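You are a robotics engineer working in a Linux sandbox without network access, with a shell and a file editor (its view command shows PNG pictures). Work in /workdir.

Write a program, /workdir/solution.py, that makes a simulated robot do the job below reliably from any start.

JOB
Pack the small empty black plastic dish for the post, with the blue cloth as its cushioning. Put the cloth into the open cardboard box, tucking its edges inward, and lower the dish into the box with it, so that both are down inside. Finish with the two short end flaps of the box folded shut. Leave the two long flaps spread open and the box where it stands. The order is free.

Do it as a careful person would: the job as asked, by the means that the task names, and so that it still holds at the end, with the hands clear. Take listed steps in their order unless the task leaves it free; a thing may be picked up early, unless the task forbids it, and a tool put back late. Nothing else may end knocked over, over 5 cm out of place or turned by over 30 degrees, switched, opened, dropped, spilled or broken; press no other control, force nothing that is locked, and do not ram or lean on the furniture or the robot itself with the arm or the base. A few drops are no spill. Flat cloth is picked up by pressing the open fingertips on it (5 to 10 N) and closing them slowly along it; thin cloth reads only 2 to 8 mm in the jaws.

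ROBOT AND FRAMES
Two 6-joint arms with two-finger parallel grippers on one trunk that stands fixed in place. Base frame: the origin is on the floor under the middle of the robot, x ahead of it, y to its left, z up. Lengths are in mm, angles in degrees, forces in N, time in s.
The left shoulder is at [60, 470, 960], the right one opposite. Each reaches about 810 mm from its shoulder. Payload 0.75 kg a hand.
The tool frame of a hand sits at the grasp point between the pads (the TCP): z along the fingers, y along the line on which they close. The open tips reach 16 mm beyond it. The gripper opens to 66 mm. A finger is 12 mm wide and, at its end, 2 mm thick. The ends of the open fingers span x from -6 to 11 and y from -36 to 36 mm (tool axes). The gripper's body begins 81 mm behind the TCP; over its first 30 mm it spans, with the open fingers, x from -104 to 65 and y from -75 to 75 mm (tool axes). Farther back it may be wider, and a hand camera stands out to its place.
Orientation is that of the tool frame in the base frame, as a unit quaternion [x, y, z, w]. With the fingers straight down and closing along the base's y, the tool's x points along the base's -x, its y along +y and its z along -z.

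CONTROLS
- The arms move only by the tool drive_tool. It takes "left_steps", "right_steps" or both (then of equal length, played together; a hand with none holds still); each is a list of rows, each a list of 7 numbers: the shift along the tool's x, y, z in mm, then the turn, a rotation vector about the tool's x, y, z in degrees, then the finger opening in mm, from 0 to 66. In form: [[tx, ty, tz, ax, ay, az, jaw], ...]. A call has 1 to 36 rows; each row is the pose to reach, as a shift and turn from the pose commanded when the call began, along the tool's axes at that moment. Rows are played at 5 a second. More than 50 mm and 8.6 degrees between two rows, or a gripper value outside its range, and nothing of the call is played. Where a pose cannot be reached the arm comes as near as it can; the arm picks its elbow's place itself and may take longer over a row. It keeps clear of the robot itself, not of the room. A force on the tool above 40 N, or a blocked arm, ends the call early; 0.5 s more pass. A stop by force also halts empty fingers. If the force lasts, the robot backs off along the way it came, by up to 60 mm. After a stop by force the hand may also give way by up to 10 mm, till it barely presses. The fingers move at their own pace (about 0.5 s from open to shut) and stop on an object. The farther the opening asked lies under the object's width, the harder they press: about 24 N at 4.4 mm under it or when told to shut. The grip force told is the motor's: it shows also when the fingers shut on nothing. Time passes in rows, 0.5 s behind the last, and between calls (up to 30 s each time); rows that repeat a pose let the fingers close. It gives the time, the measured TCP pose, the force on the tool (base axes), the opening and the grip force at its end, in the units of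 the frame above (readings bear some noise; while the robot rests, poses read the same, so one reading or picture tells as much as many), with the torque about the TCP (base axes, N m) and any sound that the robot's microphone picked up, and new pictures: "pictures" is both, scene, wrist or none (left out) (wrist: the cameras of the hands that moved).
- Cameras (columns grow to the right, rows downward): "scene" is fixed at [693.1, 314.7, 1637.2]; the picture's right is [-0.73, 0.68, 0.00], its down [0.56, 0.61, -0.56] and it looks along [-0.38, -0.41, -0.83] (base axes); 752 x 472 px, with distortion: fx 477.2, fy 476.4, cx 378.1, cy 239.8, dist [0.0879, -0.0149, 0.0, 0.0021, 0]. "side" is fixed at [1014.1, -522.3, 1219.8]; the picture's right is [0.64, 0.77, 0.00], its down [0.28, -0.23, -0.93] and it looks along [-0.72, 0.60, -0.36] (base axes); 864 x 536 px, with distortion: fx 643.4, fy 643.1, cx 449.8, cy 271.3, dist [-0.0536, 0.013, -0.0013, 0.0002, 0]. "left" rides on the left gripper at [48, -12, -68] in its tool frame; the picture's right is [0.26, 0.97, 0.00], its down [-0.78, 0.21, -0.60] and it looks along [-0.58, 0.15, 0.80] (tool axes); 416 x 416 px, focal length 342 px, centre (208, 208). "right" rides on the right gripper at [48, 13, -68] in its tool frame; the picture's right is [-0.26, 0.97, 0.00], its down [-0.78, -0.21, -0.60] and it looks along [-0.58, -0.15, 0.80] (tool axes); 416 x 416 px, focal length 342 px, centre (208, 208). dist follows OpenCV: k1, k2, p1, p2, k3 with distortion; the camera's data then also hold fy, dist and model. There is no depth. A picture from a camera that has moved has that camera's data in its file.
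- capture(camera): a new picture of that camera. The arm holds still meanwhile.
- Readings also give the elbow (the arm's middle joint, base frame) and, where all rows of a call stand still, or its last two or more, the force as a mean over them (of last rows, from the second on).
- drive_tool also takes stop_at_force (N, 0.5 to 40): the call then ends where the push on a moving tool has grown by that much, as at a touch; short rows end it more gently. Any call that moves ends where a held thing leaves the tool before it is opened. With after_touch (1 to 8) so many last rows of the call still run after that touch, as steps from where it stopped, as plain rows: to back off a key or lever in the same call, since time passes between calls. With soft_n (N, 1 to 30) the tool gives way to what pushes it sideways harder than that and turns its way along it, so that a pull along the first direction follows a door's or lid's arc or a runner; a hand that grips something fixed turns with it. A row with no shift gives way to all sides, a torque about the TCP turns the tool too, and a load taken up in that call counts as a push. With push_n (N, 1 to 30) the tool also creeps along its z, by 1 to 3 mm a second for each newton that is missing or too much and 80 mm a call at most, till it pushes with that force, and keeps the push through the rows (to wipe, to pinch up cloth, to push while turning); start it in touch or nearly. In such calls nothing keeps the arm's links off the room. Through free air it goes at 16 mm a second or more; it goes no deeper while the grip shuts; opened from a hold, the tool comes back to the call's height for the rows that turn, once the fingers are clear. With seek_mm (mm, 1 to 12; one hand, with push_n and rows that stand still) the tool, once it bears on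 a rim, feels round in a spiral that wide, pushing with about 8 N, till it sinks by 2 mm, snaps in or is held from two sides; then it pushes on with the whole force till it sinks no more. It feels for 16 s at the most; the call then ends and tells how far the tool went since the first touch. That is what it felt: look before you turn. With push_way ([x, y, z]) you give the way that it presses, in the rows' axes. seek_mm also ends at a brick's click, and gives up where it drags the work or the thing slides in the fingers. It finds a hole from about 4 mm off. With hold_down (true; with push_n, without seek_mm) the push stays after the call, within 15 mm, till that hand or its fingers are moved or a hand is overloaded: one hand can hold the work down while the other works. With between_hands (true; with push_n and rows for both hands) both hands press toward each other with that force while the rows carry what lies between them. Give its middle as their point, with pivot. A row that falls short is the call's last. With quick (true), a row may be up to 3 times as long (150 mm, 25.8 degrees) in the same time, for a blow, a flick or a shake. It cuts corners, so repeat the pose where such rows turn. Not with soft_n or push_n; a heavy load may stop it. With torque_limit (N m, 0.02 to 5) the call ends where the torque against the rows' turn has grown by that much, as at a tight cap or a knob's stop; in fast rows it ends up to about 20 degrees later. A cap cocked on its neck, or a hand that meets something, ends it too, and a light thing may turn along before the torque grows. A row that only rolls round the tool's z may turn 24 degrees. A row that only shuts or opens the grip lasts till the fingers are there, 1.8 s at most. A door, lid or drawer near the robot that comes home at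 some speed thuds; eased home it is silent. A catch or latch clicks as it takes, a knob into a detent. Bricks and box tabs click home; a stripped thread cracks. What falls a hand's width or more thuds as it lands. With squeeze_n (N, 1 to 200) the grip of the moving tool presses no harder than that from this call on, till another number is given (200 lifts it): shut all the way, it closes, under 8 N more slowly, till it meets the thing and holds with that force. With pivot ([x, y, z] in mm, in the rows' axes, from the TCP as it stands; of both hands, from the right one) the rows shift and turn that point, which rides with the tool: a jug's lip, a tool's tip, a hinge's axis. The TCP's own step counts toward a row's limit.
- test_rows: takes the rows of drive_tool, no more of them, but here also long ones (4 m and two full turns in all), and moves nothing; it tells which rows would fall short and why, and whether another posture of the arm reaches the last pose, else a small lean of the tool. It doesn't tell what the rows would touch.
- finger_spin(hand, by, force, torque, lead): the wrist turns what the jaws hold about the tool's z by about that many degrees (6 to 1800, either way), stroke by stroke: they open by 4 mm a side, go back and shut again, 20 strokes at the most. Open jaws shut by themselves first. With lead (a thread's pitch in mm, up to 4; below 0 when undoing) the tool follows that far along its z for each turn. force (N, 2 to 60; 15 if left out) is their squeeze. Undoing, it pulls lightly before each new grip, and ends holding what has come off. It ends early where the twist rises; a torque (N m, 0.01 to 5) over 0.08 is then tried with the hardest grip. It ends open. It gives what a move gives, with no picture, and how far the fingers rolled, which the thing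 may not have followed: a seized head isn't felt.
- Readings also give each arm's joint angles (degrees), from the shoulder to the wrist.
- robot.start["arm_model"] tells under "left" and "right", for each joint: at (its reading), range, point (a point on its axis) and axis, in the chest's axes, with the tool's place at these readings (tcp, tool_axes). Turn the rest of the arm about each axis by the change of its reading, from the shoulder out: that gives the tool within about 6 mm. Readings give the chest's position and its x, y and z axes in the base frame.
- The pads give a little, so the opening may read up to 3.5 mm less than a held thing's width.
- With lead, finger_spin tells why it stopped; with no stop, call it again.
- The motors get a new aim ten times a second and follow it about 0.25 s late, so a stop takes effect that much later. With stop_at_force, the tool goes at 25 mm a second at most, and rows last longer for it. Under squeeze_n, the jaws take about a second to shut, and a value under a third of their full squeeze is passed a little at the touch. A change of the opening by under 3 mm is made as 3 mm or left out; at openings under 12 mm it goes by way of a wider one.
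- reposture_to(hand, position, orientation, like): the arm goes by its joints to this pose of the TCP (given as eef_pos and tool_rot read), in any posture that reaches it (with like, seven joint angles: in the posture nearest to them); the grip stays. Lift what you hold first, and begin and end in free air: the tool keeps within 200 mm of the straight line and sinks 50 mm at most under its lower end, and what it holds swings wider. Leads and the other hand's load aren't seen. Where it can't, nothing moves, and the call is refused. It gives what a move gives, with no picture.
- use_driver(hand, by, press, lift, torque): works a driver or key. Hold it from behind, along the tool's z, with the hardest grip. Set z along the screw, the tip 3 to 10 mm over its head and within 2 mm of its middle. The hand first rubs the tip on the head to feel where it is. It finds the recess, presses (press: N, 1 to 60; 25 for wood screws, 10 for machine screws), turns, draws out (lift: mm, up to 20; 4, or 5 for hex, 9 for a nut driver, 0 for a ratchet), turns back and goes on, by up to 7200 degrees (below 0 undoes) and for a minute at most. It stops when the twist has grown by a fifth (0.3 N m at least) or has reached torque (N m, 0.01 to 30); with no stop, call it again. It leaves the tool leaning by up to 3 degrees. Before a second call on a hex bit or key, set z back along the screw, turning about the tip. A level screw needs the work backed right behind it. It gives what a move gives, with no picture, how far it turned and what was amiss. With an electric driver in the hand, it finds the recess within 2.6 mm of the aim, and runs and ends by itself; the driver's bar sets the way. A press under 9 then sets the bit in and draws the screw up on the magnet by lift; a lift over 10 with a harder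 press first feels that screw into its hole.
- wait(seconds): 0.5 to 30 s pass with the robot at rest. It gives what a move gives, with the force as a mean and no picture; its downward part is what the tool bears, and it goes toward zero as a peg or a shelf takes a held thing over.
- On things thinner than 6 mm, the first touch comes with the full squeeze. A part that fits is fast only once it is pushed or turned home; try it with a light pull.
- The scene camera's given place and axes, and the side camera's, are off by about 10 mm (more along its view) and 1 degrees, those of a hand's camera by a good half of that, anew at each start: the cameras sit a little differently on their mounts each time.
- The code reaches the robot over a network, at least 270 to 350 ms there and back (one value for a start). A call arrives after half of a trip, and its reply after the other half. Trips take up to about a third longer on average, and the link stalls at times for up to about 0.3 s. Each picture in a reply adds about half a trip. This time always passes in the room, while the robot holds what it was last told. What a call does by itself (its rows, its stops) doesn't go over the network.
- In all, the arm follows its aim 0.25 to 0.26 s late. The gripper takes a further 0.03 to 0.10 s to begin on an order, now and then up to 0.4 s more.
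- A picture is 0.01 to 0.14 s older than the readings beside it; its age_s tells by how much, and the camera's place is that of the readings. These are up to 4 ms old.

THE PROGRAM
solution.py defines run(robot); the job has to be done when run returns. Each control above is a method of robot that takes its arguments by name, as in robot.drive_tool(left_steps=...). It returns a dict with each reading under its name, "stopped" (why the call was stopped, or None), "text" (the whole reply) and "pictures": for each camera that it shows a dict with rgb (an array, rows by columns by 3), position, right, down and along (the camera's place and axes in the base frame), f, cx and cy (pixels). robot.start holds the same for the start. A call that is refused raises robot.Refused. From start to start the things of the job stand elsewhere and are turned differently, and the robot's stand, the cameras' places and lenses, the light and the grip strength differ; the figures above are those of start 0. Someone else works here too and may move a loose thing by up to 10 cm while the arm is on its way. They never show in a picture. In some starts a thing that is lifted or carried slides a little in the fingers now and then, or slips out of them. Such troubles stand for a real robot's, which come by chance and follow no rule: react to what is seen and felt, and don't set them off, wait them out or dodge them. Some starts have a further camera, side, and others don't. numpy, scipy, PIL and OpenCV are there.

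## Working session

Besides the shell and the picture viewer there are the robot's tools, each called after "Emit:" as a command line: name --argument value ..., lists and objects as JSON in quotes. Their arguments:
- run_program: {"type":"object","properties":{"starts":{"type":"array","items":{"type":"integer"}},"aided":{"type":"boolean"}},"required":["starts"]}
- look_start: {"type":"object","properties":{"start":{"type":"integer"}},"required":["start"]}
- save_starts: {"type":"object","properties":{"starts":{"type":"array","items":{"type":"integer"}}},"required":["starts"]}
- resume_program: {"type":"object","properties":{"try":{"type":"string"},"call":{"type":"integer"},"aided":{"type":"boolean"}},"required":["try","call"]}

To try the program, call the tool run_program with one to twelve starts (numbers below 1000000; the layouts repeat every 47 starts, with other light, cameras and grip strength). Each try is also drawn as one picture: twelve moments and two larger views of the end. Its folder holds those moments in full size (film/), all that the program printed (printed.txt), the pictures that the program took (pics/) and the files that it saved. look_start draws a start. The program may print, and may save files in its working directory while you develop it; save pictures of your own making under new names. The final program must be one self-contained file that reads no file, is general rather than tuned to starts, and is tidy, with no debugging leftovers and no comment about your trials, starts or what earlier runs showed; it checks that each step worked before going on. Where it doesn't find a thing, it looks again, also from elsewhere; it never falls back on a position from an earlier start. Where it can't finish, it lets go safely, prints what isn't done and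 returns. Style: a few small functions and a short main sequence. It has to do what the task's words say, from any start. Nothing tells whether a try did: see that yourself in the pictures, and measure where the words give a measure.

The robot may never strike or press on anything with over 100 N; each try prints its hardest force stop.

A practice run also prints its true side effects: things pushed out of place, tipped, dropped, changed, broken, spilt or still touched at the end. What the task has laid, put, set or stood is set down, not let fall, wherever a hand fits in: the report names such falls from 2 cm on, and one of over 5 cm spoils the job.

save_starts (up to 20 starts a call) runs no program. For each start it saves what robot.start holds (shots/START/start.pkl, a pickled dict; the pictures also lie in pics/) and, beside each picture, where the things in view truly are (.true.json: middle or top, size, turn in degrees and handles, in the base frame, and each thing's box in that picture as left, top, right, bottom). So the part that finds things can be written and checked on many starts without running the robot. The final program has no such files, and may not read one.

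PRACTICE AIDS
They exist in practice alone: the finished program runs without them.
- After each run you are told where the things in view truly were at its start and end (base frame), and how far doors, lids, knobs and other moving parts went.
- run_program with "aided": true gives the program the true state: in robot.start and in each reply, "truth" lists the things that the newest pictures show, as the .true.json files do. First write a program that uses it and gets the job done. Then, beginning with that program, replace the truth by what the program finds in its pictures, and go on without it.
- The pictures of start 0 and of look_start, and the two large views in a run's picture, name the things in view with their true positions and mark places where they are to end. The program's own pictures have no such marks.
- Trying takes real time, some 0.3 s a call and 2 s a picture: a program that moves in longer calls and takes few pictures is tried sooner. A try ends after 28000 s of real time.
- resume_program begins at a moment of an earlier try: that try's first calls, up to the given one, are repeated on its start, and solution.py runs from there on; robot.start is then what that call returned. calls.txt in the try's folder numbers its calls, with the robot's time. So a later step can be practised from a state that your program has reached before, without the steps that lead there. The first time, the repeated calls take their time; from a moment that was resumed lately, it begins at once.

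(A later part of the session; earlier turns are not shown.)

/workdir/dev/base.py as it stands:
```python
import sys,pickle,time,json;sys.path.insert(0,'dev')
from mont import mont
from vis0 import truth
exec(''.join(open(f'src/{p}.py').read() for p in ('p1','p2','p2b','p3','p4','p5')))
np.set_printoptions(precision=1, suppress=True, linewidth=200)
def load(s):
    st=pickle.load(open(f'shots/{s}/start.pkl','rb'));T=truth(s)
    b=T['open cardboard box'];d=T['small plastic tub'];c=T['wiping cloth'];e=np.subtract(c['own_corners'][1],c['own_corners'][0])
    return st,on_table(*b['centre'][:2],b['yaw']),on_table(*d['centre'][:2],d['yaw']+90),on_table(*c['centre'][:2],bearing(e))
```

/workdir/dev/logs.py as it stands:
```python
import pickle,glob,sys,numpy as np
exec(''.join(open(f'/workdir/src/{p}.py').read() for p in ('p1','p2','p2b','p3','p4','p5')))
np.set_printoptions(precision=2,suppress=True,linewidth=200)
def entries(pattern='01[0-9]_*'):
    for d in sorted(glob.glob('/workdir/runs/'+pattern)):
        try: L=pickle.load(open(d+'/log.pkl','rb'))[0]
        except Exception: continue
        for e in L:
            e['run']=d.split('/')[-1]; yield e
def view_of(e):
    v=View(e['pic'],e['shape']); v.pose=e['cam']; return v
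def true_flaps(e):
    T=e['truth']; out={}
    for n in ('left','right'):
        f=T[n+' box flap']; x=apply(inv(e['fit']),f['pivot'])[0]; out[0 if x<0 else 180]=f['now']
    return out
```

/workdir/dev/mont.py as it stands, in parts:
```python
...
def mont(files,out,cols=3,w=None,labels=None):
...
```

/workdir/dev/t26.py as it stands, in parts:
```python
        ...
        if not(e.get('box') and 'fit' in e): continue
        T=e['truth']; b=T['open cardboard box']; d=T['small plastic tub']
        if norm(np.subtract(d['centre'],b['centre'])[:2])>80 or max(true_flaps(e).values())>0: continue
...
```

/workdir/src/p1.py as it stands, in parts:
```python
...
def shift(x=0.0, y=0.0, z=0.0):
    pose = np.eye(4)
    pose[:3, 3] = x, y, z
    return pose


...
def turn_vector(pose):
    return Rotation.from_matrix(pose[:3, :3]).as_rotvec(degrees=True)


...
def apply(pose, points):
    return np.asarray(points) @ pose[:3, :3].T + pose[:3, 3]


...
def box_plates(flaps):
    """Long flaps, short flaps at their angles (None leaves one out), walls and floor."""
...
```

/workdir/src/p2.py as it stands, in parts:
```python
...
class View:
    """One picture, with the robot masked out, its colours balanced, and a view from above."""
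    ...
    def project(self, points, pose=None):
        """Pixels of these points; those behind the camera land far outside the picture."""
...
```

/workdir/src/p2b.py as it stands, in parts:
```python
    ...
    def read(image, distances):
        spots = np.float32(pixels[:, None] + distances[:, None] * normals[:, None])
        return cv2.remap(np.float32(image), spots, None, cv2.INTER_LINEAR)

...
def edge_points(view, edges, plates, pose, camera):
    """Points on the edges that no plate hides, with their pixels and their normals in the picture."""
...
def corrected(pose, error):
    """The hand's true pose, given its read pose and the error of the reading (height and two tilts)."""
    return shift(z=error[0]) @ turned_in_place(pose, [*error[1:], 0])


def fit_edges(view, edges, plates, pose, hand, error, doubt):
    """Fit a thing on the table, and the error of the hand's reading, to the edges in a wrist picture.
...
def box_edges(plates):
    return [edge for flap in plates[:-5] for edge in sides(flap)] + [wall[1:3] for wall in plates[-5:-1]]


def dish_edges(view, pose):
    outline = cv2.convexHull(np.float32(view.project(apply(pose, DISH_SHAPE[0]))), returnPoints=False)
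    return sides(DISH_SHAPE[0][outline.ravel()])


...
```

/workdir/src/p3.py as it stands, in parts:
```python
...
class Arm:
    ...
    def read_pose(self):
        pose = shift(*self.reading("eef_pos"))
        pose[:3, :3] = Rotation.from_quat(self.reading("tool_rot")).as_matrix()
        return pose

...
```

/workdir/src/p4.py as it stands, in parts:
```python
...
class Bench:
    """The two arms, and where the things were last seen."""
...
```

```bash
cd /workdir; grep -v '^\s*$' runs/023_start131/printed.txt | grep -n -A75 -m1 'flap 0 expected' | cut -c1-200 | grep -v 'match\|TEXT'
```

```text
81:   flap 0 expected -30.0 reads -30
82-   plan left {'astride': '[480. 119. 878.] 17', 'turned': '[468.  82. 871.] 44'}
83-#54 l cross<travel t=157/658 at=[480. 119. 943.] err=[-2.6 -1.2 -3.6] F=[ 3. -2.  5.] jaw=65.8/0.0 
84-#55 l move<fold_flap t=158/660 at=[480. 119. 889.] err=[-1.6 -0.1  1.1] F=[ 3. -3.  6.] jaw=65.8/0.1 
85-#56 l move<fold_flap t=161/675 at=[474. 101. 889.] err=[4.1 0.7 6. ] F=[-13.  14.   3.] jaw=1.8/33.3 
86-#57 l move<fold_flap t=164/697 at=[468.  82. 881.] err=[ 1.2 -1.8  0.6] F=[-17.  27.  -1.] jaw=1.8/32.5 
87-#58 l grip<fold_flap t=166/704 at=[468.  82. 881.] err=[ 0.9 -2.   1. ] F=[ 1. -1.  2.] jaw=19.8/0.0 
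88-#59 l move<fold_flap t=167/706 at=[458.  49. 930.] err=[0.9 0.  1.7] F=[ 10. -17.  -2.] jaw=19.8/0.1 
89-#60 l cross<travel t=170/710 at=[468.  82. 948.] err=[-0.5  1.1  2.1] F=[ 18. -20.   2.] jaw=0.0/25.8 
90-#61 l move<fold_flap t=173/714 at=[464.  69. 876.] err=[ 1.4  0.7 -2.2] F=[ 3. -3.  6.] jaw=0.0/26.5 
92-#62 l press<fold_flap t=175/726 at=[464.  69. 876.] err=[ 2.  -0.9 -8.6] F=[ 2. -1. 12.] jaw=0.0/26.1 
93-#63 l move<fold_flap t=177/728 at=[464.  69. 944.] err=[ 1.5  0.4 -4.8] F=[-1.  1. -7.] jaw=0.0/25.7 
94-#64 l cross<travel t=179/731 at=[ 367.   83. 1081.] err=[ 1.9 -0.1 -3.6] F=[-17.  20. -13.] jaw=66.0/0.1 
96-   fit 065_left at=[450.2   5.5] yaw=-109.7 error=[-13.5  -0.2  -4.8] share=0.98
97-      TRUE box [452.0, -3.0, 804.0] 69.0 0 flaps [-29.9, 90.0, -80.0, -80.0] ('dish', [443.0, 22.0, 814.0], '[20.1 17.4 53. ]', 0.0, 5, [789.0, 839.0]) ('cloth', '[-6.1  1.9 21. ]', 827.0, '[[72, 5
98-   flap 0 expected 90.0 reads 90
99-   plan left {'astride': '[ 401. -102.  885.] 27', 'turned': '[414. -67. 870.] 45'}
100-#66 l cross<travel t=184/739 at=[ 301.  -13. 1068.] err=[-2.2 -0.5 -0.7] F=[ 4. -5.  7.] jaw=66.0/0.0 
102-   fit 067_left at=[439.4 -21.2] yaw=-110.3 error=[-18.   -0.4  -6.1] share=0.65
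103-      TRUE box [452.0, -3.0, 804.0] 69.0 0 flaps [-29.9, 90.0, -80.0, -80.0] ('dish', [443.0, 22.0, 814.0], '[20.1 17.4 53. ]', 0.0, 5, [789.0, 839.0]) ('cloth', '[-6.1  1.9 21. ]', 827.0, '[[72, 
104-   flap 180 expected -30.0 reads 12
105-   plan left {'astride': '[ 399. -108.  878.] 28', 'turned': '[404. -94. 870.] 46'}
106-#68 l cross<travel t=189/747 at=[405. -92. 947.] err=[ 0.4  2.4 -4.8] F=[ 3. -5.  6.] jaw=66.0/0.1 
107-#69 l move<fold_flap t=191/750 at=[ 399. -108.  895.] err=[-0.6  0.1 -0.4] F=[ 2. -3.  6.] jaw=66.0/0.0 
108-#70 l move<fold_flap t=192/757 at=[ 400. -104.  894.] err=[ 2.2 -1.8 16.8] F=[ 18. -28.   6.] jaw=1.8/33.0 
109-#71 l move<fold_flap t=194/776 at=[406. -88. 888.] err=[ 3.3 -1.  15.6] F=[ 15. -18.   0.] jaw=1.6/32.6 
110-#72 l grip<fold_flap t=195/779 at=[406. -88. 888.] err=[ 2.7 -0.5 14.7] F=[ 11. -13.  -2.] jaw=19.8/0.0 
111-#73 l move<fold_flap t=197/781 at=[418. -55. 936.] err=[ 1.1 -1.8  6.2] F=[ 15. -17.  -2.] jaw=19.8/0.0 
112-#74 l cross<travel t=200/785 at=[408. -84. 990.] err=[-0.3 -2.5  2.3] F=[-8. 12. -3.] jaw=0.0/25.7 
113-#75 l move<fold_flap t=203/789 at=[413. -71. 918.] err=[0.5 1.5 3.3] F=[ 19. -28.   1.] jaw=0.0/25.9 
114-#76 l move<fold_flap t=204/791 at=[413. -71. 986.] err=[0.3 1.7 0.7] F=[-17.  25.  -7.] jaw=0.0/26.4 
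115-#77 l cross<travel t=207/794 at=[ 287.  -31. 1069.] err=[-0.  -0.6  4.5] F=[ 1.  2. -9.] jaw=66.0/0.0 
117-   fit 078_left at=[436.3 -33.7] yaw=-110.5 error=[-16.6  -0.8  -5.8] share=0.81
118-      TRUE box [436.0, -46.0, 804.0] 69.0 0 flaps [41.3, 83.7, -80.0, -80.0] ('dish', [420.0, -53.0, 815.0], '[-12.3  12.4  54. ]', 4.0, 15, [781.0, 850.0]) ('cloth', '[-31.2  -2.3  23. ]', 824.0,
119-   flap 180 expected 90.0 reads 44
120-Trouble: a short flap is not shut
121-#79 l cross<travel t=213/805 at=[ 280.  410. 1107.] err=[-2.   1.3 -1.2] F=[11. -5.  6.] jaw=66.0/0.0 
122-   plan right {'astride': '[452.  21. 863.] 24', 'turned': '[460.  42. 871.] 42'}
123-#80 r cross<travel t=218/811 at=[ 330.   28. 1054.] err=[1.3 1.8 1.3] F=[-10. -22. -11.] jaw=66.0/0.0 
125-   fit 081_right at=[433.9 -37.4] yaw=-111.5 error=[-3.8 -2.7  0.5] share=0.96
126-      TRUE box [436.0, -46.0, 804.0] 69.0 0 flaps [41.3, 83.7, -80.0, -80.0] ('dish', [420.0, -53.0, 815.0], '[-12.3  12.4  54. ]', 4.0, 15, [781.0, 850.0]) ('cloth', '[-31.2  -2.3  23. ]', 824.0,
127-   flap 0 expected 90 reads 84
128-   plan right {'astride': '[ 399. -105.  878.] 21', 'turned': '[ 396. -111.  871.] 42'}
129-#82 r cross<travel t=222/820 at=[ 321.  -52. 1076.] err=[-0.4 -3.   4.3] F=[ -3.  -4. -10.] jaw=66.0/0.0 
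131-   fit 083_right at=[439.9 -39.1] yaw=-112.4 error=[-5.7 -2.1 -0.7] share=0.94
132-      TRUE box [436.0, -46.0, 804.0] 69.0 0 flaps [41.3, 83.7, -80.0, -80.0] ('dish', [420.0, -53.0, 815.0], '[-12.3  12.4  54. ]', 4.0, 15, [781.0, 850.0]) ('cloth', '[-31.2  -2.3  23. ]', 824.0,
133-   flap 180 expected 44 reads 44
134-   plan right {'astride': '[ 404. -105.  878.] 23', 'turned': '[ 401. -112.  871.] 42'}
135-#84 r cross<travel t=227/827 at=[ 401. -111.  942.] err=[-3.6 -2.5 -4.5] F=[1. 4. 6.] jaw=0.0/25.8 
136-#85 r move<fold_flap t=230/831 at=[407. -98. 870.] err=[2.1 0.5 0.5] F=[ -8. -13.   2.] jaw=0.0/26.3 
138-#86 r press<fold_flap t=232/843 at=[407. -98. 870.] err=[ 5.1  4.  -1.7] F=[-2. -3. 11.] jaw=0.0/25.5 
139-#87 r move<fold_flap t=234/848 at=[407. -98. 938.] err=[-2.5 -1.2 -7.9] F=[-1. -1. -8.] jaw=0.0/25.8 
140-#88 r cross<travel t=236/851 at=[ 326.  -52. 1078.] err=[ 2.4 -0.8 -8.2] F=[-14. -21. -13.] jaw=66.0/0.1 
142-   fit 089_right at=[442.8 -34.7] yaw=-112.8 error=[-5.6 -1.6 -1. ] share=0.95
143-      TRUE box [437.0, -44.0, 804.0] 69.0 0 flaps [90.0, 83.8, -80.0, -80.0] ('dish', [421.0, -51.0, 815.0], '[-12.3  12.4  54. ]', 3.0, 13, [782.0, 847.0]) ('cloth', '[-31.2  -2.3  23. ]', 824.0,
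144-   flap 180 expected 90.0 reads 88
145-#90 r cross<travel t=242/860 at=[ 280. -410. 1096.] err=[ 0.4 -0.7  3. ] F=[10.  3.  5.] jaw=66.0/0.0 
146-Packed.
```

```bash
cd /workdir; grep -v '^\s*$' runs/023_start119/printed.txt | grep -n -A32 -m1 'flap 0 expected' | cut -c1-200 | grep -v 'match\|TEXT'; echo; grep -v '^\s*$' runs/023_start136/printed.txt | grep -n -A32 -m1 'expected 38' | cut -c1-200 | grep -v 'match\|TEXT'
```

```text
104:   flap 0 expected -30.0 reads -30
105-   plan right {'astride': '[470.   7. 886.] 17', 'turned': '[438. -14. 871.] 41'}
106-#67 r cross<travel t=177/593 at=[456.  -2. 948.] err=[-1.9 -1.1 -2. ] F=[4. 4. 6.] jaw=65.9/0.1 
107-#68 r move<fold_flap t=179/596 at=[470.   7. 896.] err=[-0.5  1.2  1. ] F=[-18. -20.  -2.] jaw=65.9/0.0 
108-#69 r move<fold_flap t=183/611 at=[448.  -7. 888.] err=[1.1 0.2 1.2] F=[20. 24.  1.] jaw=1.9/33.1 
109-#70 r move<fold_flap t=185/634 at=[436. -13. 881.] err=[ 0.3 -0.8  0.5] F=[11. 18.  0.] jaw=1.9/33.7 
110-#71 r grip<fold_flap t=187/647 at=[436. -13. 881.] err=[ 1.3 -0.8  1.7] F=[4. 6. 2.] jaw=19.8/0.0 
111-#72 r move<fold_flap t=189/649 at=[407. -32. 930.] err=[2.2 0.6 2.4] F=[10. 14. -5.] jaw=19.8/0.2 
112-#73 r cross<travel t=192/653 at=[433. -15. 948.] err=[1.9 1.6 0.8] F=[-17. -21.  -5.] jaw=0.0/25.6 
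113-#74 r move<fold_flap t=195/660 at=[421. -23. 876.] err=[-1.9 -2.1 -0.1] F=[15. 20. -2.] jaw=0.0/25.7 
115-#75 r press<fold_flap t=197/663 at=[421. -23. 876.] err=[-1.5 -1.  -9.7] F=[7. 8. 3.] jaw=0.0/25.5 
116-#76 r move<fold_flap t=198/665 at=[421. -23. 944.] err=[ -0.1   1.4 -13. ] F=[-1. -1. -7.] jaw=0.0/25.6 
117-#77 r cross<travel t=201/669 at=[ 450. -129. 1076.] err=[  2.5   3.5 -14.1] F=[-21. -19. -13.] jaw=65.9/0.0 
119-   fit 078_right at=[370.7 -52.2] yaw=-146.3 error=[-13.3   1.4   1.3] share=0.84
120-      TRUE box [372.0, -34.0, 804.0] 34.0 0 flaps [-30.1, 55.6, -80.0, -80.0] ('dish', [359.0, -45.0, 813.0], '[-16.9  -1.8  52. ]', 6.0, 5, [790.0, 836.0]) ('cloth', '[-1.1 -1.7 21. ]', 816.0, '[
121-   flap 0 expected 90.0 reads 56
122-   plan right {'astride': '[ 271. -119.  879.] 0', 'turned': '[305. -96. 871.] 41'}
123-#79 r cross<travel t=205/677 at=[ 347. -185. 1086.] err=[-2.1 -1.6 -0.7] F=[15. 14.  8.] jaw=65.9/0.1 
125-   fit 080_right at=[370.3 -54.2] yaw=-145.7 error=[-10.5   1.1   1.3] share=0.93
126-      TRUE box [372.0, -34.0, 804.0] 34.0 0 flaps [-30.1, 55.6, -80.0, -80.0] ('dish', [359.0, -45.0, 813.0], '[-16.9  -1.8  52. ]', 6.0, 5, [790.0, 836.0]) ('cloth', '[-1.1 -1.7 21. ]', 816.0, '[
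127-   flap 180 expected -30.0 reads -30
128-   plan right {'astride': '[ 272. -121.  879.] 0', 'turned': '[305. -99. 871.] 41'}
129-#81 r cross<travel t=214/691 at=[ 272. -121.  943.] err=[2.8 0.8 2.7] F=[1. 3. 6.] jaw=65.9/0.0 
130-#82 r move<fold_flap t=216/694 at=[ 272. -121.  889.] err=[-0.4 -1.1 -0.1] F=[2. 2. 7.] jaw=65.9/0.1 
131-#83 r move<fold_flap t=219/707 at=[ 287. -111.  889.] err=[0.2 2.8 2.7] F=[-10. -13.   2.] jaw=1.9/27.3 
132-#84 r move<fold_flap t=222/729 at=[303. -99. 881.] err=[3.1 0.5 2.5] F=[-14. -21.   5.] jaw=1.9/27.5 
133-#85 r grip<fold_flap t=224/744 at=[303. -99. 881.] err=[3.1 0.3 2.6] F=[ 5.  7. -0.] jaw=19.8/0.1 
134-#86 r move<fold_flap t=226/746 at=[331. -80. 929.] err=[ 0.7  0.7 -4.6] F=[-2. -1. -8.] jaw=19.8/0.1 
135-#87 r cross<travel t=228/750 at=[ 301. -100.  984.] err=[-1.1 -0.9 -2.9] F=[13. 17.  3.] jaw=0.0/25.6 
136-#88 r move<fold_flap t=231/754 at=[313. -92. 912.] err=[ 0.9 -0.1  0.6] F=[-5. -6.  0.] jaw=0.0/25.8 

133:   flap 180 expected 38 reads 38
134-   plan left {'astride': '[489.   2. 875.] 20', 'turned': '[491.   2. 870.] 45'}
135-#84 l cross<travel t=235/828 at=[490.   2. 944.] err=[-2.9  2.6 -6.5] F=[-20.  22.  -6.] jaw=0.0/18.0 
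136-#85 l move<fold_flap t=237/838 at=[476.  -1. 872.] err=[ 0.7 -2.2  9.8] F=[ 20. -21.  -0.] jaw=0.0/18.3 
138-#86 l press<fold_flap t=240/841 at=[476.  -1. 872.] err=[ 0.7 -2.7 -4.5] F=[ 14. -14.   2.] jaw=0.0/18.5 
139-#87 l move<fold_flap t=241/844 at=[476.  -1. 940.] err=[  1.1  -0.8 -13.4] F=[-20.  22.  -5.] jaw=0.0/18.2 
140-#88 l cross<travel t=244/847 at=[ 423.   98. 1069.] err=[ 5.4 -1.1 -6. ] F=[-2.  1. -8.] jaw=65.7/0.1 
142-   fit 089_left at=[424.3 -23.5] yaw=12.6 error=[-10.9  -2.1  -1.6] share=0.86
143-      TRUE box [435.0, -29.0, 804.0] 14.0 0 flaps [90.0, 58.6, -80.0, -80.0] ('dish', [433.0, -24.0, 817.0], '[-0.7  5.3 56. ]', -1.0, 6, [790.0, 844.0]) ('cloth', '[-3.4 -5.3 23. ]', 817.0, '[[98
144-   flap 180 expected 90.0 reads 58
145-Trouble: a short flap is not shut
146-#90 l cross<travel t=249/855 at=[ 280.  410. 1101.] err=[ 0.6 -0.6 -1.1] F=[10. -5.  5.] jaw=65.7/0.1 
147-   plan right {'astride': '[363. -43. 878.] 14', 'turned': '[347. -47. 871.] 42'}
148-#91 r cross<travel t=254/862 at=[ 354. -139. 1073.] err=[ 3.  -0.1 -0.4] F=[-14. -16. -11.] jaw=63.9/0.1 
150-   fit 092_right at=[439.8 -19.9] yaw=13.5 error=[0.  1.7 0.7] share=0.98
151-      TRUE box [435.0, -29.0, 804.0] 14.0 0 flaps [90.0, 58.6, -80.0, -80.0] ('dish', [433.0, -24.0, 817.0], '[-0.7  5.3 56. ]', -1.0, 6, [790.0, 844.0]) ('cloth', '[-3.4 -5.3 23. ]', 817.0, '[[98
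152-   flap 0 expected 88 reads 86
153-   plan left {'astride': '[504.   4. 872.] 24', 'turned': '[516.   7. 870.] 46'}
154-#93 r cross<travel t=262/873 at=[ 280. -410. 1090.] err=[-0.3  0.4 -1.3] F=[11.  4.  6.] jaw=63.9/0.2 
155-#94 l cross<travel t=265/877 at=[ 442.  108. 1068.] err=[-2.1 -2.4 -1.1] F=[-18.  18. -12.] jaw=65.7/0.1 
157-   fit 095_left at=[420.1 -23.7] yaw=13.1 error=[-7.4 -1.8 -0.3] share=0.95
158-      TRUE box [435.0, -29.0, 804.0] 14.0 0 flaps [90.0, 58.6, -80.0, -80.0] ('dish', [433.0, -24.0, 817.0], '[-0.7  5.3 56. ]', -1.0, 6, [790.0, 844.0]) ('cloth', '[-3.4 -5.3 23. ]', 817.0, '[[98
159-   flap 180 expected 58 reads 58
160-   plan left {'astride': '[485.   0. 873.] 21', 'turned': '[496.   3. 870.] 45'}
161-#96 l cross<travel t=269/885 at=[495.   3. 944.] err=[-4.5  2.7 -2.7] F=[-0.  1.  3.] jaw=0.0/18.1 
162-#97 l move<fold_flap t=272/889 at=[481.  -0. 872.] err=[ 0.5 -0.8  3.6] F=[ 20. -22.  -0.] jaw=0.0/18.2 
164-#98 l press<fold_flap t=274/895 at=[481.  -0. 872.] err=[ 1.5 -1.9 -4. ] F=[  8. -10.   4.] jaw=0.0/18.6 
165-#99 l move<fold_flap t=276/898 at=[481.  -0. 940.] err=[ -0.   -0.2 -16.8] F=[-16.  19.  -5.] jaw=0.0/18.0 
```

```bash
cd /workdir; cat dev/mont.py; python3 - <<'EOF'
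import cv2,numpy as np
f=['runs/023_start131/fit_065_left.png','runs/023_start131/fit_067_left.png','runs/023_start119/fit_078_right.png','runs/023_start136/fit_089_left.png']
im=[cv2.imread(x) for x in f]
cv2.imwrite('dev/m.png',np.vstack([np.hstack(im[:2]),np.hstack(im[2:])]))
EOF
grep -h 'expected 90.0 reads' runs/01[4-9]_*/printed.txt runs/02[0-2]_*/printed.txt | awk '{print $6}' | sort -n | uniq -c | tr '\n' ' '; echo; grep -h 'expected -30.0 reads' runs/01[4-9]_*/printed.txt runs/02[0-3]_*/printed.txt | awk '{print $6}' | sort -n | uniq -c | tr '\n' ' '; echo;  grep -h 'share=' runs/01[4-9]_*/printed.txt runs/02[0-3]_*/printed.txt | sed 's/.*share=//' | cut -c1-3 | sort -n | uniq -c | tr '\n' ' '
```

```text
import sys,cv2,numpy as np
def mont(files,out,cols=3,w=None,labels=None):
    ims=[cv2.imread(f) if isinstance(f,str) else f for f in files]
    if w is None: w=ims[0].shape[1]
    ims=[cv2.resize(i,(w,int(i.shape[0]*w/i.shape[1])),interpolation=cv2.INTER_AREA) for i in ims]
    h=max(i.shape[0] for i in ims)
    rows=(len(ims)+cols-1)//cols
    M=np.zeros((rows*h,cols*w,3),np.uint8)
    for k,i in enumerate(ims):
        i=i.copy()
        t=labels[k] if labels else (files[k][-28:] if isinstance(files[k],str) else str(k))
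        cv2.putText(i,str(t),(3,14),0,0.45,(0,0,255),1)
        M[(k//cols)*h:(k//cols)*h+i.shape[0],(k%cols)*w:(k%cols+1)*w]=i
    cv2.imwrite(out,M)
if __name__=='__main__':
    mont(sys.argv[4:],sys.argv[1],int(sys.argv[2]),int(sys.argv[3]))
      1 32       1 60       1 72       1 76       1 78       1 82      19 86       6 88      12 90       9 92 
      1 -82       1 -80       1 -48       1 -44       1 -40       1 -38      15 -32      43 -30       2 -22       1 -18       1 12 
      3 0.5      12 0.6      20 0.7     132 0.8     686 0.9 
```

View /workdir/dev/m.png

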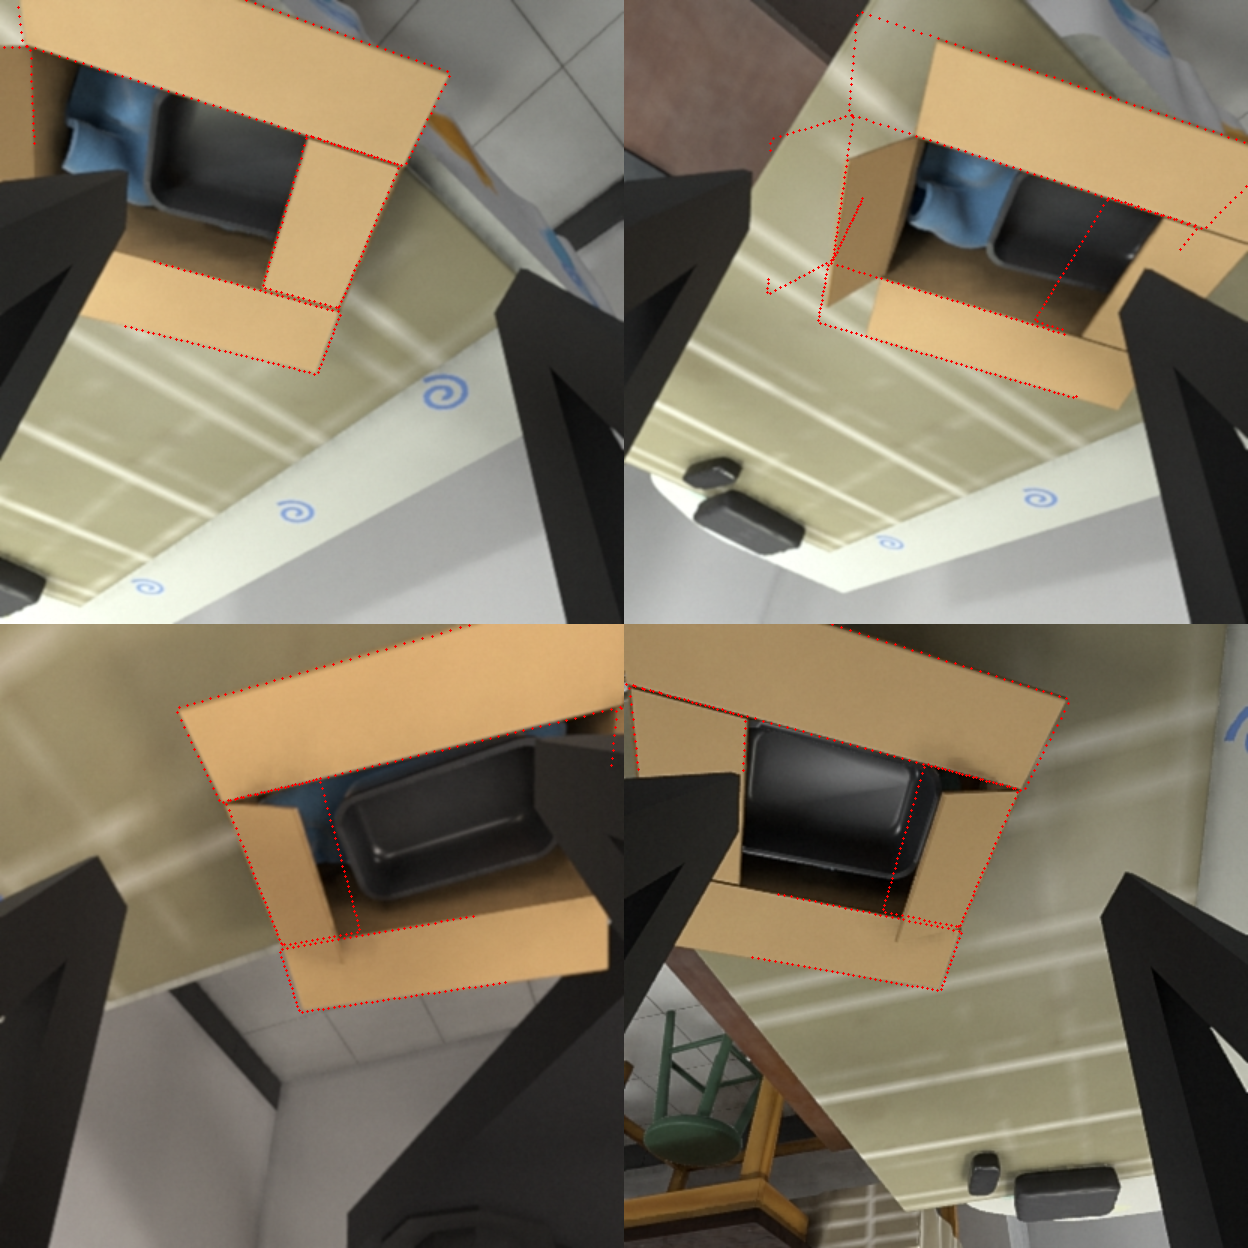

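```bash
cd /workdir/dev; cat > t28.py <<'EOF'
from logs import *
import itertools,time,re
out=[]
for run,es in itertools.groupby(entries('0[12][0-9]_*'),lambda e:e['run']):
    if run[:3]<'014': continue
    shares={m[0]:float(m[1]) for m in re.findall(r'fit (\S+) at=.*share=([\d.]+)',open(f'/workdir/runs/{run}/printed.txt').read())}
    for e in es:
        if not('fit' in e) or shares.get(e['tag'],1)>=0.85: continue
        res=[]
        for dx,dy in ((0,0),(25,0),(-25,0),(0,20),(0,-20)) if e['box'] else ((0,0),(10,0),(-10,0),(0,10),(0,-10)):
            v=View(e['pic'],e['shape']); v.pose=corrected(e['hand'],e['error'])@inv(e['hand'])@v.pose
            p0=e['pose']@shift(dx,dy)
            if e['box']:
                fl={k:(90 if a>35 else -30) for k,a in true_flaps(e).items()}
                if len(fl)<2: fl={0:-30,180:-30}
                pl=box_plates(fl); ed=box_edges(pl); db=(10,3,3)
            else: pl=[]; ed=dish_edges(v,p0); db=(2,.5,.5)
            p,er,sh=fit_edges(v,ed,pl,p0,e['hand'],e['error'],db); res.append((sh,p,er))
        b=max(res,key=lambda r:r[0])
        if b[0]-res[0][0]>0.03 or b[0]<0.8: print(run,e['tag'],'box' if e['box'] else 'dish',shares[e['tag']],['%.2f'%r[0] for r in res],'moved',apply(inv(res[0][1]),b[1][:3,3])[:2].round(),'err',(b[2]-res[0][2]).round(1),flush=True)
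EOF
time python3 t28.py
```

```text
014_start15 043_left dish 0.62 ['0.62', '0.62', '0.48', '0.62', '0.72'] moved [-1. -3.] err [-0.3  0.   0. ]
014_start16 043_left dish 0.79 ['0.79', '0.89', '0.71', '0.82', '0.79'] moved [5. 2.] err [-1.6  0.   0.3]
014_start2 045_left dish 0.83 ['0.83', '0.87', '0.82', '0.87', '0.87'] moved [-1. -3.] err [ 0.4 -0.  -0. ]
014_start26 045_left dish 0.69 ['0.69', '0.67', '0.69', '0.70', '0.66'] moved [ 0. -0.] err [-0.  0.  0.]
014_start3 057_right dish 0.82 ['0.62', '0.63', '0.54', '0.51', '0.65'] moved [-2. -1.] err [-0.3 -0.   0.1]
014_start5 043_left dish 0.84 ['0.84', '0.89', '0.83', '0.77', '0.84'] moved [2. 2.] err [-1.5  0.1  0.2]
014_start9 043_left dish 0.82 ['0.82', '0.94', '0.82', '0.82', '0.78'] moved [ 1. -0.] err [-0.2  0.   0. ]
015_start0 049_left dish 0.75 ['0.75', '0.80', '0.71', '0.69', '0.75'] moved [1. 4.] err [ 1.4 -0.1 -0.1]
015_start16 031_left dish 0.81 ['0.82', '0.92', '0.77', '0.63', '0.78'] moved [5. 2.] err [-1.5  0.   0.3]
015_start2 065_left dish 0.84 ['0.84', '0.92', '0.84', '0.87', '0.76'] moved [6. 0.] err [-1.5  0.1  0.3]
015_start21 031_left dish 0.77 ['0.77', '0.91', '0.89', '0.77', '0.80'] moved [-0.  1.] err [ 0.  -0.   0.1]
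015_start26 031_left dish 0.65 ['0.65', '0.66', '0.65', '0.65', '0.80'] moved [-0. -0.] err [-0.2  0.   0. ]
015_start43 030_left dish 0.64 ['0.64', '0.69', '0.87', '0.89', '0.97'] moved [-0. -2.] err [-0.5 -0.   0. ]
015_start5 030_left dish 0.82 ['0.82', '0.85', '0.72', '0.74', '0.85'] moved [2. 1.] err [-1.2  0.1  0.1]
015_start7 053_left dish 0.77 ['0.77', '0.79', '0.76', '0.74', '0.81'] moved [ 0. -0.] err [ 0. -0.  0.]
015_start9 031_left dish 0.84 ['0.84', '0.93', '0.80', '0.78', '0.81'] moved [ 1. -0.] err [-0.2  0.   0. ]
017_start15 028_right box 0.79 ['0.78', '0.60', '0.56', '0.51', '0.50'] moved [0. 0.] err [0. 0. 0.]
017_start15 033_right box 0.79 ['0.79', '0.61', '0.76', '0.45', '0.45'] moved [0. 0.] err [0. 0. 0.]
017_start15 051_right box 0.78 ['0.78', '0.61', '0.76', '0.70', '0.49'] moved [-0.  0.] err [0. 0. 0.]
017_start15 061_right box 0.8 ['0.80', '0.59', '0.62', '0.67', '0.47'] moved [0. 0.] err [0. 0. 0.]
017_start15 066_right box 0.79 ['0.79', '0.59', '0.61', '0.62', '0.45'] moved [-0.  0.] err [0. 0. 0.]
017_start15 071_right box 0.8 ['0.80', '0.57', '0.77', '0.66', '0.49'] moved [0. 0.] err [0. 0. 0.]
017_start15 076_right box 0.79 ['0.79', '0.58', '0.58', '0.65', '0.52'] moved [0. 0.] err [0. 0. 0.]
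017_start15 084_right box 0.8 ['0.80', '0.55', '0.59', '0.44', '0.50'] moved [0. 0.] err [0. 0. 0.]
017_start15 104_right box 0.8 ['0.80', '0.56', '0.57', '0.41', '0.52'] moved [0. 0.] err [0. 0. 0.]
018_start0 023_right box 0.8 ['0.80', '0.50', '0.66', '0.42', '0.44'] moved [-0.  0.] err [0. 0. 0.]
018_start13 048_right box 0.78 ['0.78', '0.55', '0.49', '0.43', '0.48'] moved [-0.  0.] err [0. 0. 0.]
018_start15 023_right box 0.79 ['0.79', '0.61', '0.59', '0.55', '0.48'] moved [0. 0.] err [0. 0. 0.]
019_start15 011_left dish 0.58 ['0.58', '0.50', '0.68', '0.62', '0.70'] moved [-0. -2.] err [ 0.1 -0.  -0. ]
020_start16 003_right box 0.79 ['0.79', '0.54', '0.72', '0.42', '0.61'] moved [-0.  0.] err [0. 0. 0.]
020_start16 011_left dish 0.56 ['0.56', '0.42', '0.51', '0.47', '0.53'] moved [0. 0.] err [0. 0. 0.]
021_start53 033_left dish 0.66 ['0.66', '0.88', '0.66', '0.72', '0.72'] moved [ 7. -1.] err [-1.2  0.1  0.2]
021_start62 033_left dish 0.51 ['0.51', '0.65', '0.63', '0.63', '0.79'] moved [-1. -7.] err [-0.8  0.1  0.1]
021_start65 047_left dish 0.77 ['0.77', '0.77', '0.80', '0.81', '0.76'] moved [1. 0.] err [-0.8  0.1  0. ]
021_start68 032_right dish 0.8 ['0.80', '0.85', '0.85', '0.72', '0.84'] moved [-2. -0.] err [-0.1 -0.   0. ]
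021_start73 033_left dish 0.65 ['0.65', '0.67', '0.67', '0.65', '0.64'] moved [-0.  0.] err [ 0. -0.  0.]
021_start75 026_right dish 0.63 ['0.63', '0.60', '0.50', '0.97', '0.60'] moved [-0.  5.] err [-0.8 -0.1  0.1]
021_start75 040_right dish 0.84 ['0.84', '0.92', '0.91', '0.85', '0.91'] moved [-0. -1.] err [ 0.3  0.  -0. ]
021_start75 064_right box 0.81 ['0.81', '0.84', '0.54', '0.69', '0.48'] moved [20. -4.] err [-9.9  2.5 -2.3]
021_start78 032_left dish 0.76 ['0.76', '0.86', '0.77', '0.83', '0.75'] moved [5. 1.] err [-1.2  0.1  0.2]
021_start81 033_left dish 0.67 ['0.67', '0.64', '0.60', '0.85', '0.67'] moved [0. 4.] err [-0.6  0.1  0. ]
022_start112 031_left dish 0.82 ['0.82', '0.98', '0.97', '0.86', '0.83'] moved [ 5. -0.] err [-0.3  0.   0.1]
022_start114 030_left dish 0.83 ['0.83', '0.95', '0.89', '0.89', '0.81'] moved [3. 1.] err [0.  0.1 0.1]
022_start119 077_right box 0.65 ['0.71', '0.77', '0.72', '0.70', '0.69'] moved [27. -6.] err [ 9.4 -0.9  3.8]
022_start119 100_right box 0.78 ['0.77', '0.52', '0.68', '0.71', '0.79'] moved [-0. -1.] err [-1.   0.2 -0.1]
022_start122 031_left dish 0.73 ['0.73', '0.73', '0.74', '0.73', '0.73'] moved [-0.  0.] err [ 0.1 -0.  -0. ]
022_start125 030_left dish 0.77 ['0.80', '0.85', '0.84', '0.84', '0.83'] moved [1. 0.] err [-0.2  0.   0. ]
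023_start117 076_right box 0.78 ['0.78', '0.62', '0.59', '0.41', '0.74'] moved [0. 0.] err [0. 0. 0.]
023_start119 030_left dish 0.81 ['0.81', '0.85', '0.87', '0.88', '0.98'] moved [ 0. -3.] err [-0.4  0.   0. ]
023_start119 091_right box 0.81 ['0.78', '0.65', '0.67', '0.37', '0.76'] moved [0. 0.] err [0. 0. 0.]
023_start128 031_left dish 0.61 ['0.61', '0.81', '0.79', '0.88', '0.59'] moved [1. 6.] err [-1.3  0.1  0.2]
023_start131 067_left box 0.65 ['0.65', '0.55', '0.95', '0.65', '0.30'] moved [-34.  -2.] err [ 7.6 -0.3  1.4]
023_start135 039_left dish 0.6 ['0.60', '0.67', '0.61', '0.74', '0.80'] moved [ 1. -3.] err [-0.5 -0.   0.1]
023_start136 031_left dish 0.76 ['0.76', '0.78', '0.71', '0.66', '0.81'] moved [ 1. -1.] err [-0.7  0.   0.1]
real	0m24.565s
user	0m23.853s
sys	0m0.371s
```

```bash
cd /workdir/dev; cat > t29.py <<'EOF'
from logs import *
from mont import mont
ims=[];lab=[]
for run,tag in (('022_start119','077_right'),('021_start75','064_right')):
    L=list(entries(run))
    for e in L:
        if e.get('box') and 'fit' in e: print(run,e['tag'],e['fit'][:2,3],e['error'],e['truth']['open cardboard box']['centre'],true_flaps(e))
    e=[e for e in L if e['tag']==tag][0]
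    for dx in (0,25,-25):
        v=View(e['pic'],e['shape']); v.pose=corrected(e['hand'],e['error'])@inv(e['hand'])@v.pose
        fl={k:(90 if a>35 else -30) for k,a in true_flaps(e).items()}
        pl=box_plates(fl); ed=box_edges(pl)
        p,er,sh=fit_edges(v,ed,pl,e['pose']@shift(dx),e['hand'],e['error'],(10,3,3))
        im=cv2.resize(e['pic']['rgb'][...,::-1],None,fx=1.2,fy=1.2)
        for u in edge_points(v,ed,pl,p,v.pose)[1]: cv2.circle(im,tuple(np.int32((u+.5)*1.2)),1,(0,0,255),-1)
        ims.append(im); lab.append('%.2f %s %s'%(sh,p[:2,3].round(),er.round(1)))
mont(ims,'m.png',3,None,lab)
EOF
python3 t29.py
```

```text
022_start119 004_right [358.69 -56.29] [0. 0. 0.] [367.0, -42.0, 804.0] {180: -30.0, 0: -30.0}
022_start119 007_right [358.57 -55.54] [-7.93  2.1   0.22] [367.0, -42.0, 804.0] {180: -30.0, 0: -30.0}
022_start119 023_right [357.97 -54.88] [-8.67  2.28  0.31] [367.0, -42.0, 804.0] {180: -30.1, 0: -30.0}
022_start119 025_right [357.12 -55.22] [-8.3   2.44  0.41] [367.0, -42.0, 804.0] {180: -30.1, 0: -30.0}
022_start119 029_left [352.7  -39.25] [0. 0. 0.] [367.0, -42.0, 804.0] {180: -30.1, 0: -30.0}
022_start119 043_right [358.6 -53.9] [-8.39  2.39  0.57] [367.0, -42.0, 804.0] {180: -30.1, 0: -30.1}
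022_start119 052_right [357.84 -54.27] [-8.43  2.64  0.46] [367.0, -42.0, 804.0] {180: -30.1, 0: -30.1}
022_start119 061_right [357.75 -54.43] [-8.97  2.46  0.52] [367.0, -42.0, 804.0] {180: -30.1, 0: -30.1}
022_start119 063_right [357.33 -49.91] [-8.83  2.42  0.57] [367.0, -42.0, 804.0] {180: -30.1, 0: -30.1}
022_start119 075_right [364.35 -44.21] [-9.35  3.27  0.48] [370.0, -39.0, 804.0] {180: -30.1, 0: 56.3}
022_start119 077_right [373.81 -40.09] [-9.38  3.68  0.23] [370.0, -39.0, 804.0] {180: -30.1, 0: 56.3}
022_start119 089_right [344.78 -60.87] [-20.42   5.72  -2.91] [353.0, -58.0, 804.0] {180: 44.5, 0: 56.4}
022_start119 092_right [346.11 -62.65] [-19.44   5.23  -0.09] [353.0, -58.0, 804.0] {180: 44.5, 0: 56.4}
022_start119 098_right [343.52 -67.61] [-10.05   3.86   0.29] [353.0, -58.0, 804.0] {180: 44.5, 0: 85.7}
022_start119 100_right [339.88 -68.55] [-9.22  3.    0.57] [353.0, -58.0, 804.0] {180: 44.5, 0: 85.7}
022_start119 106_right [339.75 -67.94] [-12.48   3.58   1.43] [353.0, -58.0, 804.0] {180: 73.7, 0: 85.7}
022_start119 109_right [341.15 -68.54] [-10.41   3.54   1.69] [353.0, -58.0, 804.0] {180: 73.7, 0: 85.7}
022_start119 111_right [340.88 -69.73] [-8.44  2.75  1.1 ] [353.0, -58.0, 804.0] {180: 73.7, 0: 85.7}
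022_start119 117_right [340.1 -68.6] [-8.95  3.    1.56] [353.0, -58.0, 804.0] {180: 78.8, 0: 85.7}
022_start119 120_right [340.84 -68.44] [-9.39  3.33  1.67] [353.0, -58.0, 804.0] {180: 78.8, 0: 85.7}
022_start119 122_right [341.04 -69.3 ] [-8.45  2.76  1.12] [353.0, -58.0, 804.0] {180: 78.8, 0: 85.7}
022_start119 128_right [340.67 -69.02] [-8.95  3.12  1.56] [353.0, -58.0, 804.0] {180: 80.9, 0: 85.7}
021_start75 004_right [ 336.71 -167.64] [0. 0. 0.] [331.0, -153.0, 804.0] {0: -30.0, 180: -30.0}
021_start75 007_right [ 336.43 -165.55] [-4.34  2.06  5.11] [331.0, -153.0, 804.0] {0: -30.0, 180: -30.0}
021_start75 019_right [ 335.38 -165.69] [-6.85  1.66  5.4 ] [331.0, -153.0, 804.0] {0: -30.0, 180: -30.0}
021_start75 021_right [ 335.4  -164.37] [-5.62  1.72  5.69] [331.0, -153.0, 804.0] {0: -30.0, 180: -30.0}
021_start75 024_right [ 336.19 -166.45] [-6.3   1.78  5.7 ] [331.0, -153.0, 804.0] {0: -30.0, 180: -30.0}
021_start75 035_right [ 324.46 -181.13] [-4.73  1.34  5.46] [320.0, -169.0, 804.0] {0: -30.0, 180: -48.0}
021_start75 038_right [ 324.72 -181.64] [-6.18  1.71  5.62] [320.0, -169.0, 804.0] {0: -30.0, 180: -48.0}
021_start75 053_right [ 330.57 -181.18] [-5.47  1.65  5.58] [325.0, -169.0, 804.0] {0: -30.1, 180: -48.1}
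021_start75 055_right [ 329.56 -182.24] [-6.69  1.65  5.49] [325.0, -169.0, 804.0] {0: -30.1, 180: -48.1}
021_start75 064_right [ 325.35 -182.87] [-5.92  1.64  5.57] [325.0, -169.0, 804.0] {0: -30.1, 180: -48.1}
021_start75 076_right [ 337.79 -180.75] [1.59 1.76 7.37] [331.0, -171.0, 804.0] {0: 90.0, 180: -48.6}
021_start75 078_right [ 336.92 -181.38] [-6.95  2.48  5.92] [331.0, -171.0, 804.0] {0: 90.0, 180: -48.6}
021_start75 090_right [ 347.41 -177.68] [-8.51  1.9   4.62] [346.0, -166.0, 804.0] {0: 87.6, 180: 47.5}
021_start75 093_right [ 355.58 -180.2 ] [-6.47  1.87  5.89] [346.0, -166.0, 804.0] {0: 87.6, 180: 47.5}
021_start75 095_right [ 353.22 -174.89] [-8.08  1.9   5.06] [346.0, -166.0, 804.0] {0: 87.6, 180: 47.5}
021_start75 101_right [ 348.56 -177.82] [-8.77  2.17  4.45] [346.0, -166.0, 804.0] {0: 87.6, 180: 81.0}
021_start75 104_right [ 354.28 -182.15] [-7.32  1.79  5.34] [346.0, -166.0, 804.0] {0: 87.6, 180: 81.0}
021_start75 106_right [ 347.6  -177.09] [-6.22  1.62  5.36] [346.0, -166.0, 804.0] {0: 87.6, 180: 81.0}
021_start75 112_right [ 347.52 -177.83] [-6.9   1.94  5.49] [346.0, -167.0, 804.0] {0: 87.6, 180: 90.0}
```

View /workdir/dev/m.png

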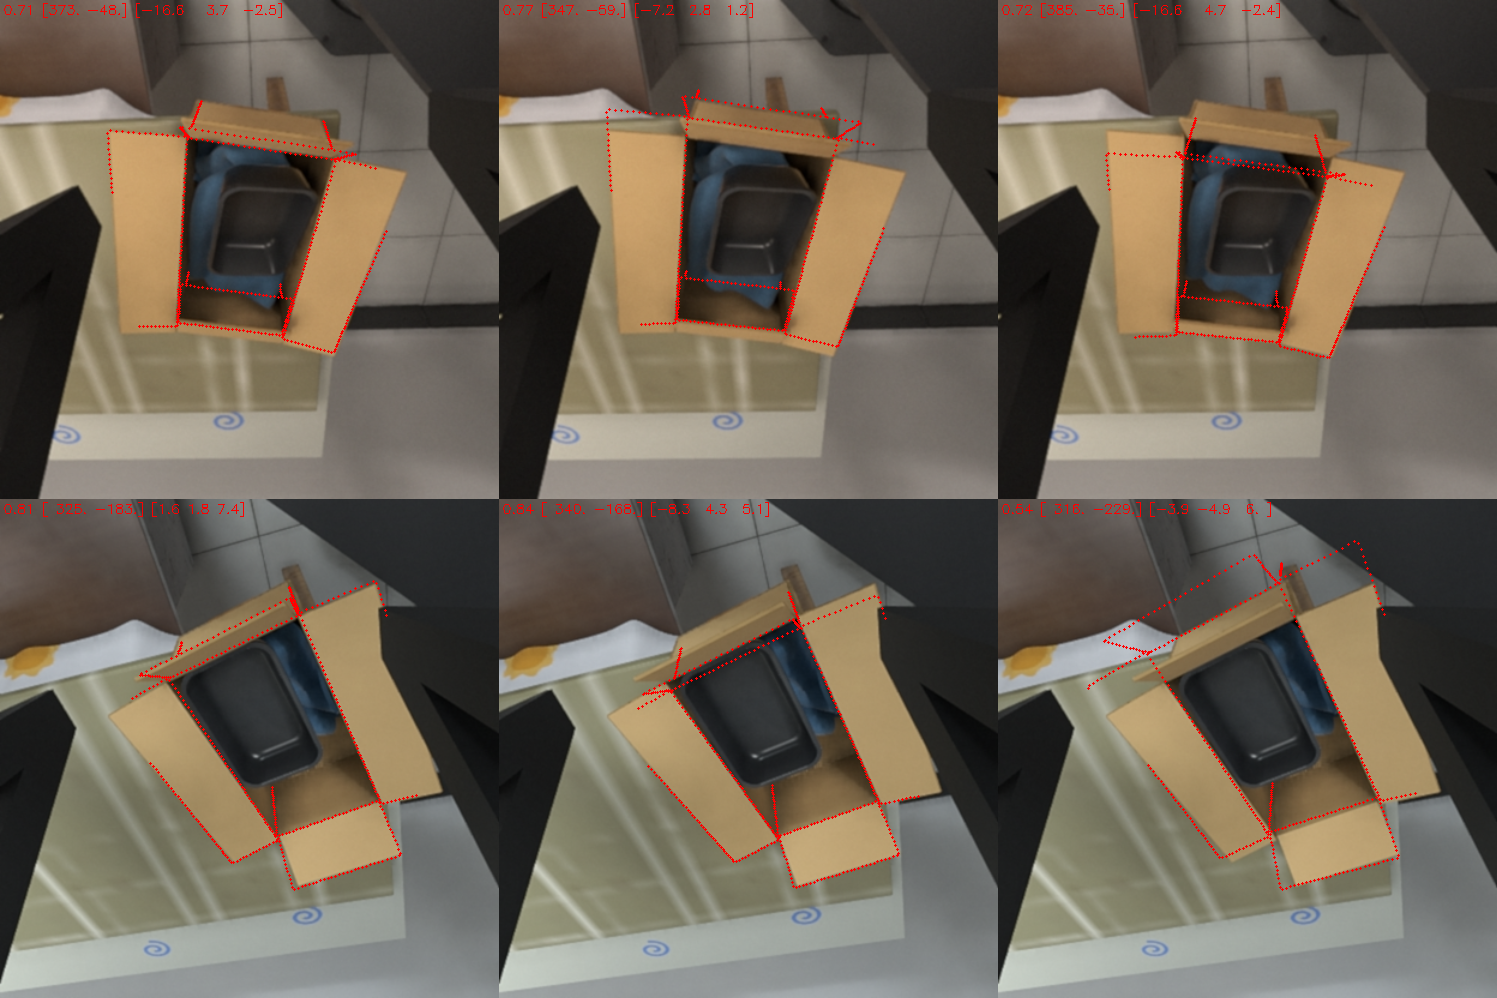

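```bash
cd /workdir; grep -il 'finger\|mount' dev/*.py; cat > dev/t30.py <<'EOF'
exec(open('dev/base.py').read())
ims=[];M=[]
for s in range(60):
    st,B,D,C=load(s)
    b=Bench(type('R',(),dict(start=st)))
    for arm in b.arms:
        v=View(st['pictures'][arm.side],[np.zeros((3,3))])
        m=inv(arm.read_pose())@v.pose
        if arm.side=='left': M.append(np.r_[m[:3,3],turn_vector(m),v.focal,v.centre])
        if s<6:
            im=cv2.resize(st['pictures'][arm.side]['rgb'][...,::-1],None,fx=1,fy=1)
            for p in [(x,y,16) for x in(-6,11) for y in(-33,33)]:
                u=v.project(apply(arm.read_pose(),np.array([p],float)))[0]; cv2.circle(im,tuple(np.int32(u+.5)),2,(0,0,255),-1)
            ims.append(im)
M=np.array(M);print(M.mean(0),M.std(0))
mont(ims,'dev/m.png',4,None,[str(i//2) for i in range(12)])
EOF
python3 dev/t30.py
```

```text
[ 47.5 -12.6 -65.9 -31.2 -24.   72.4 341.9 341.9 207.5 207.5] [0.3 0.1 0.4 0.1 0.1 0.1 0.  0.  0.  0. ]
```

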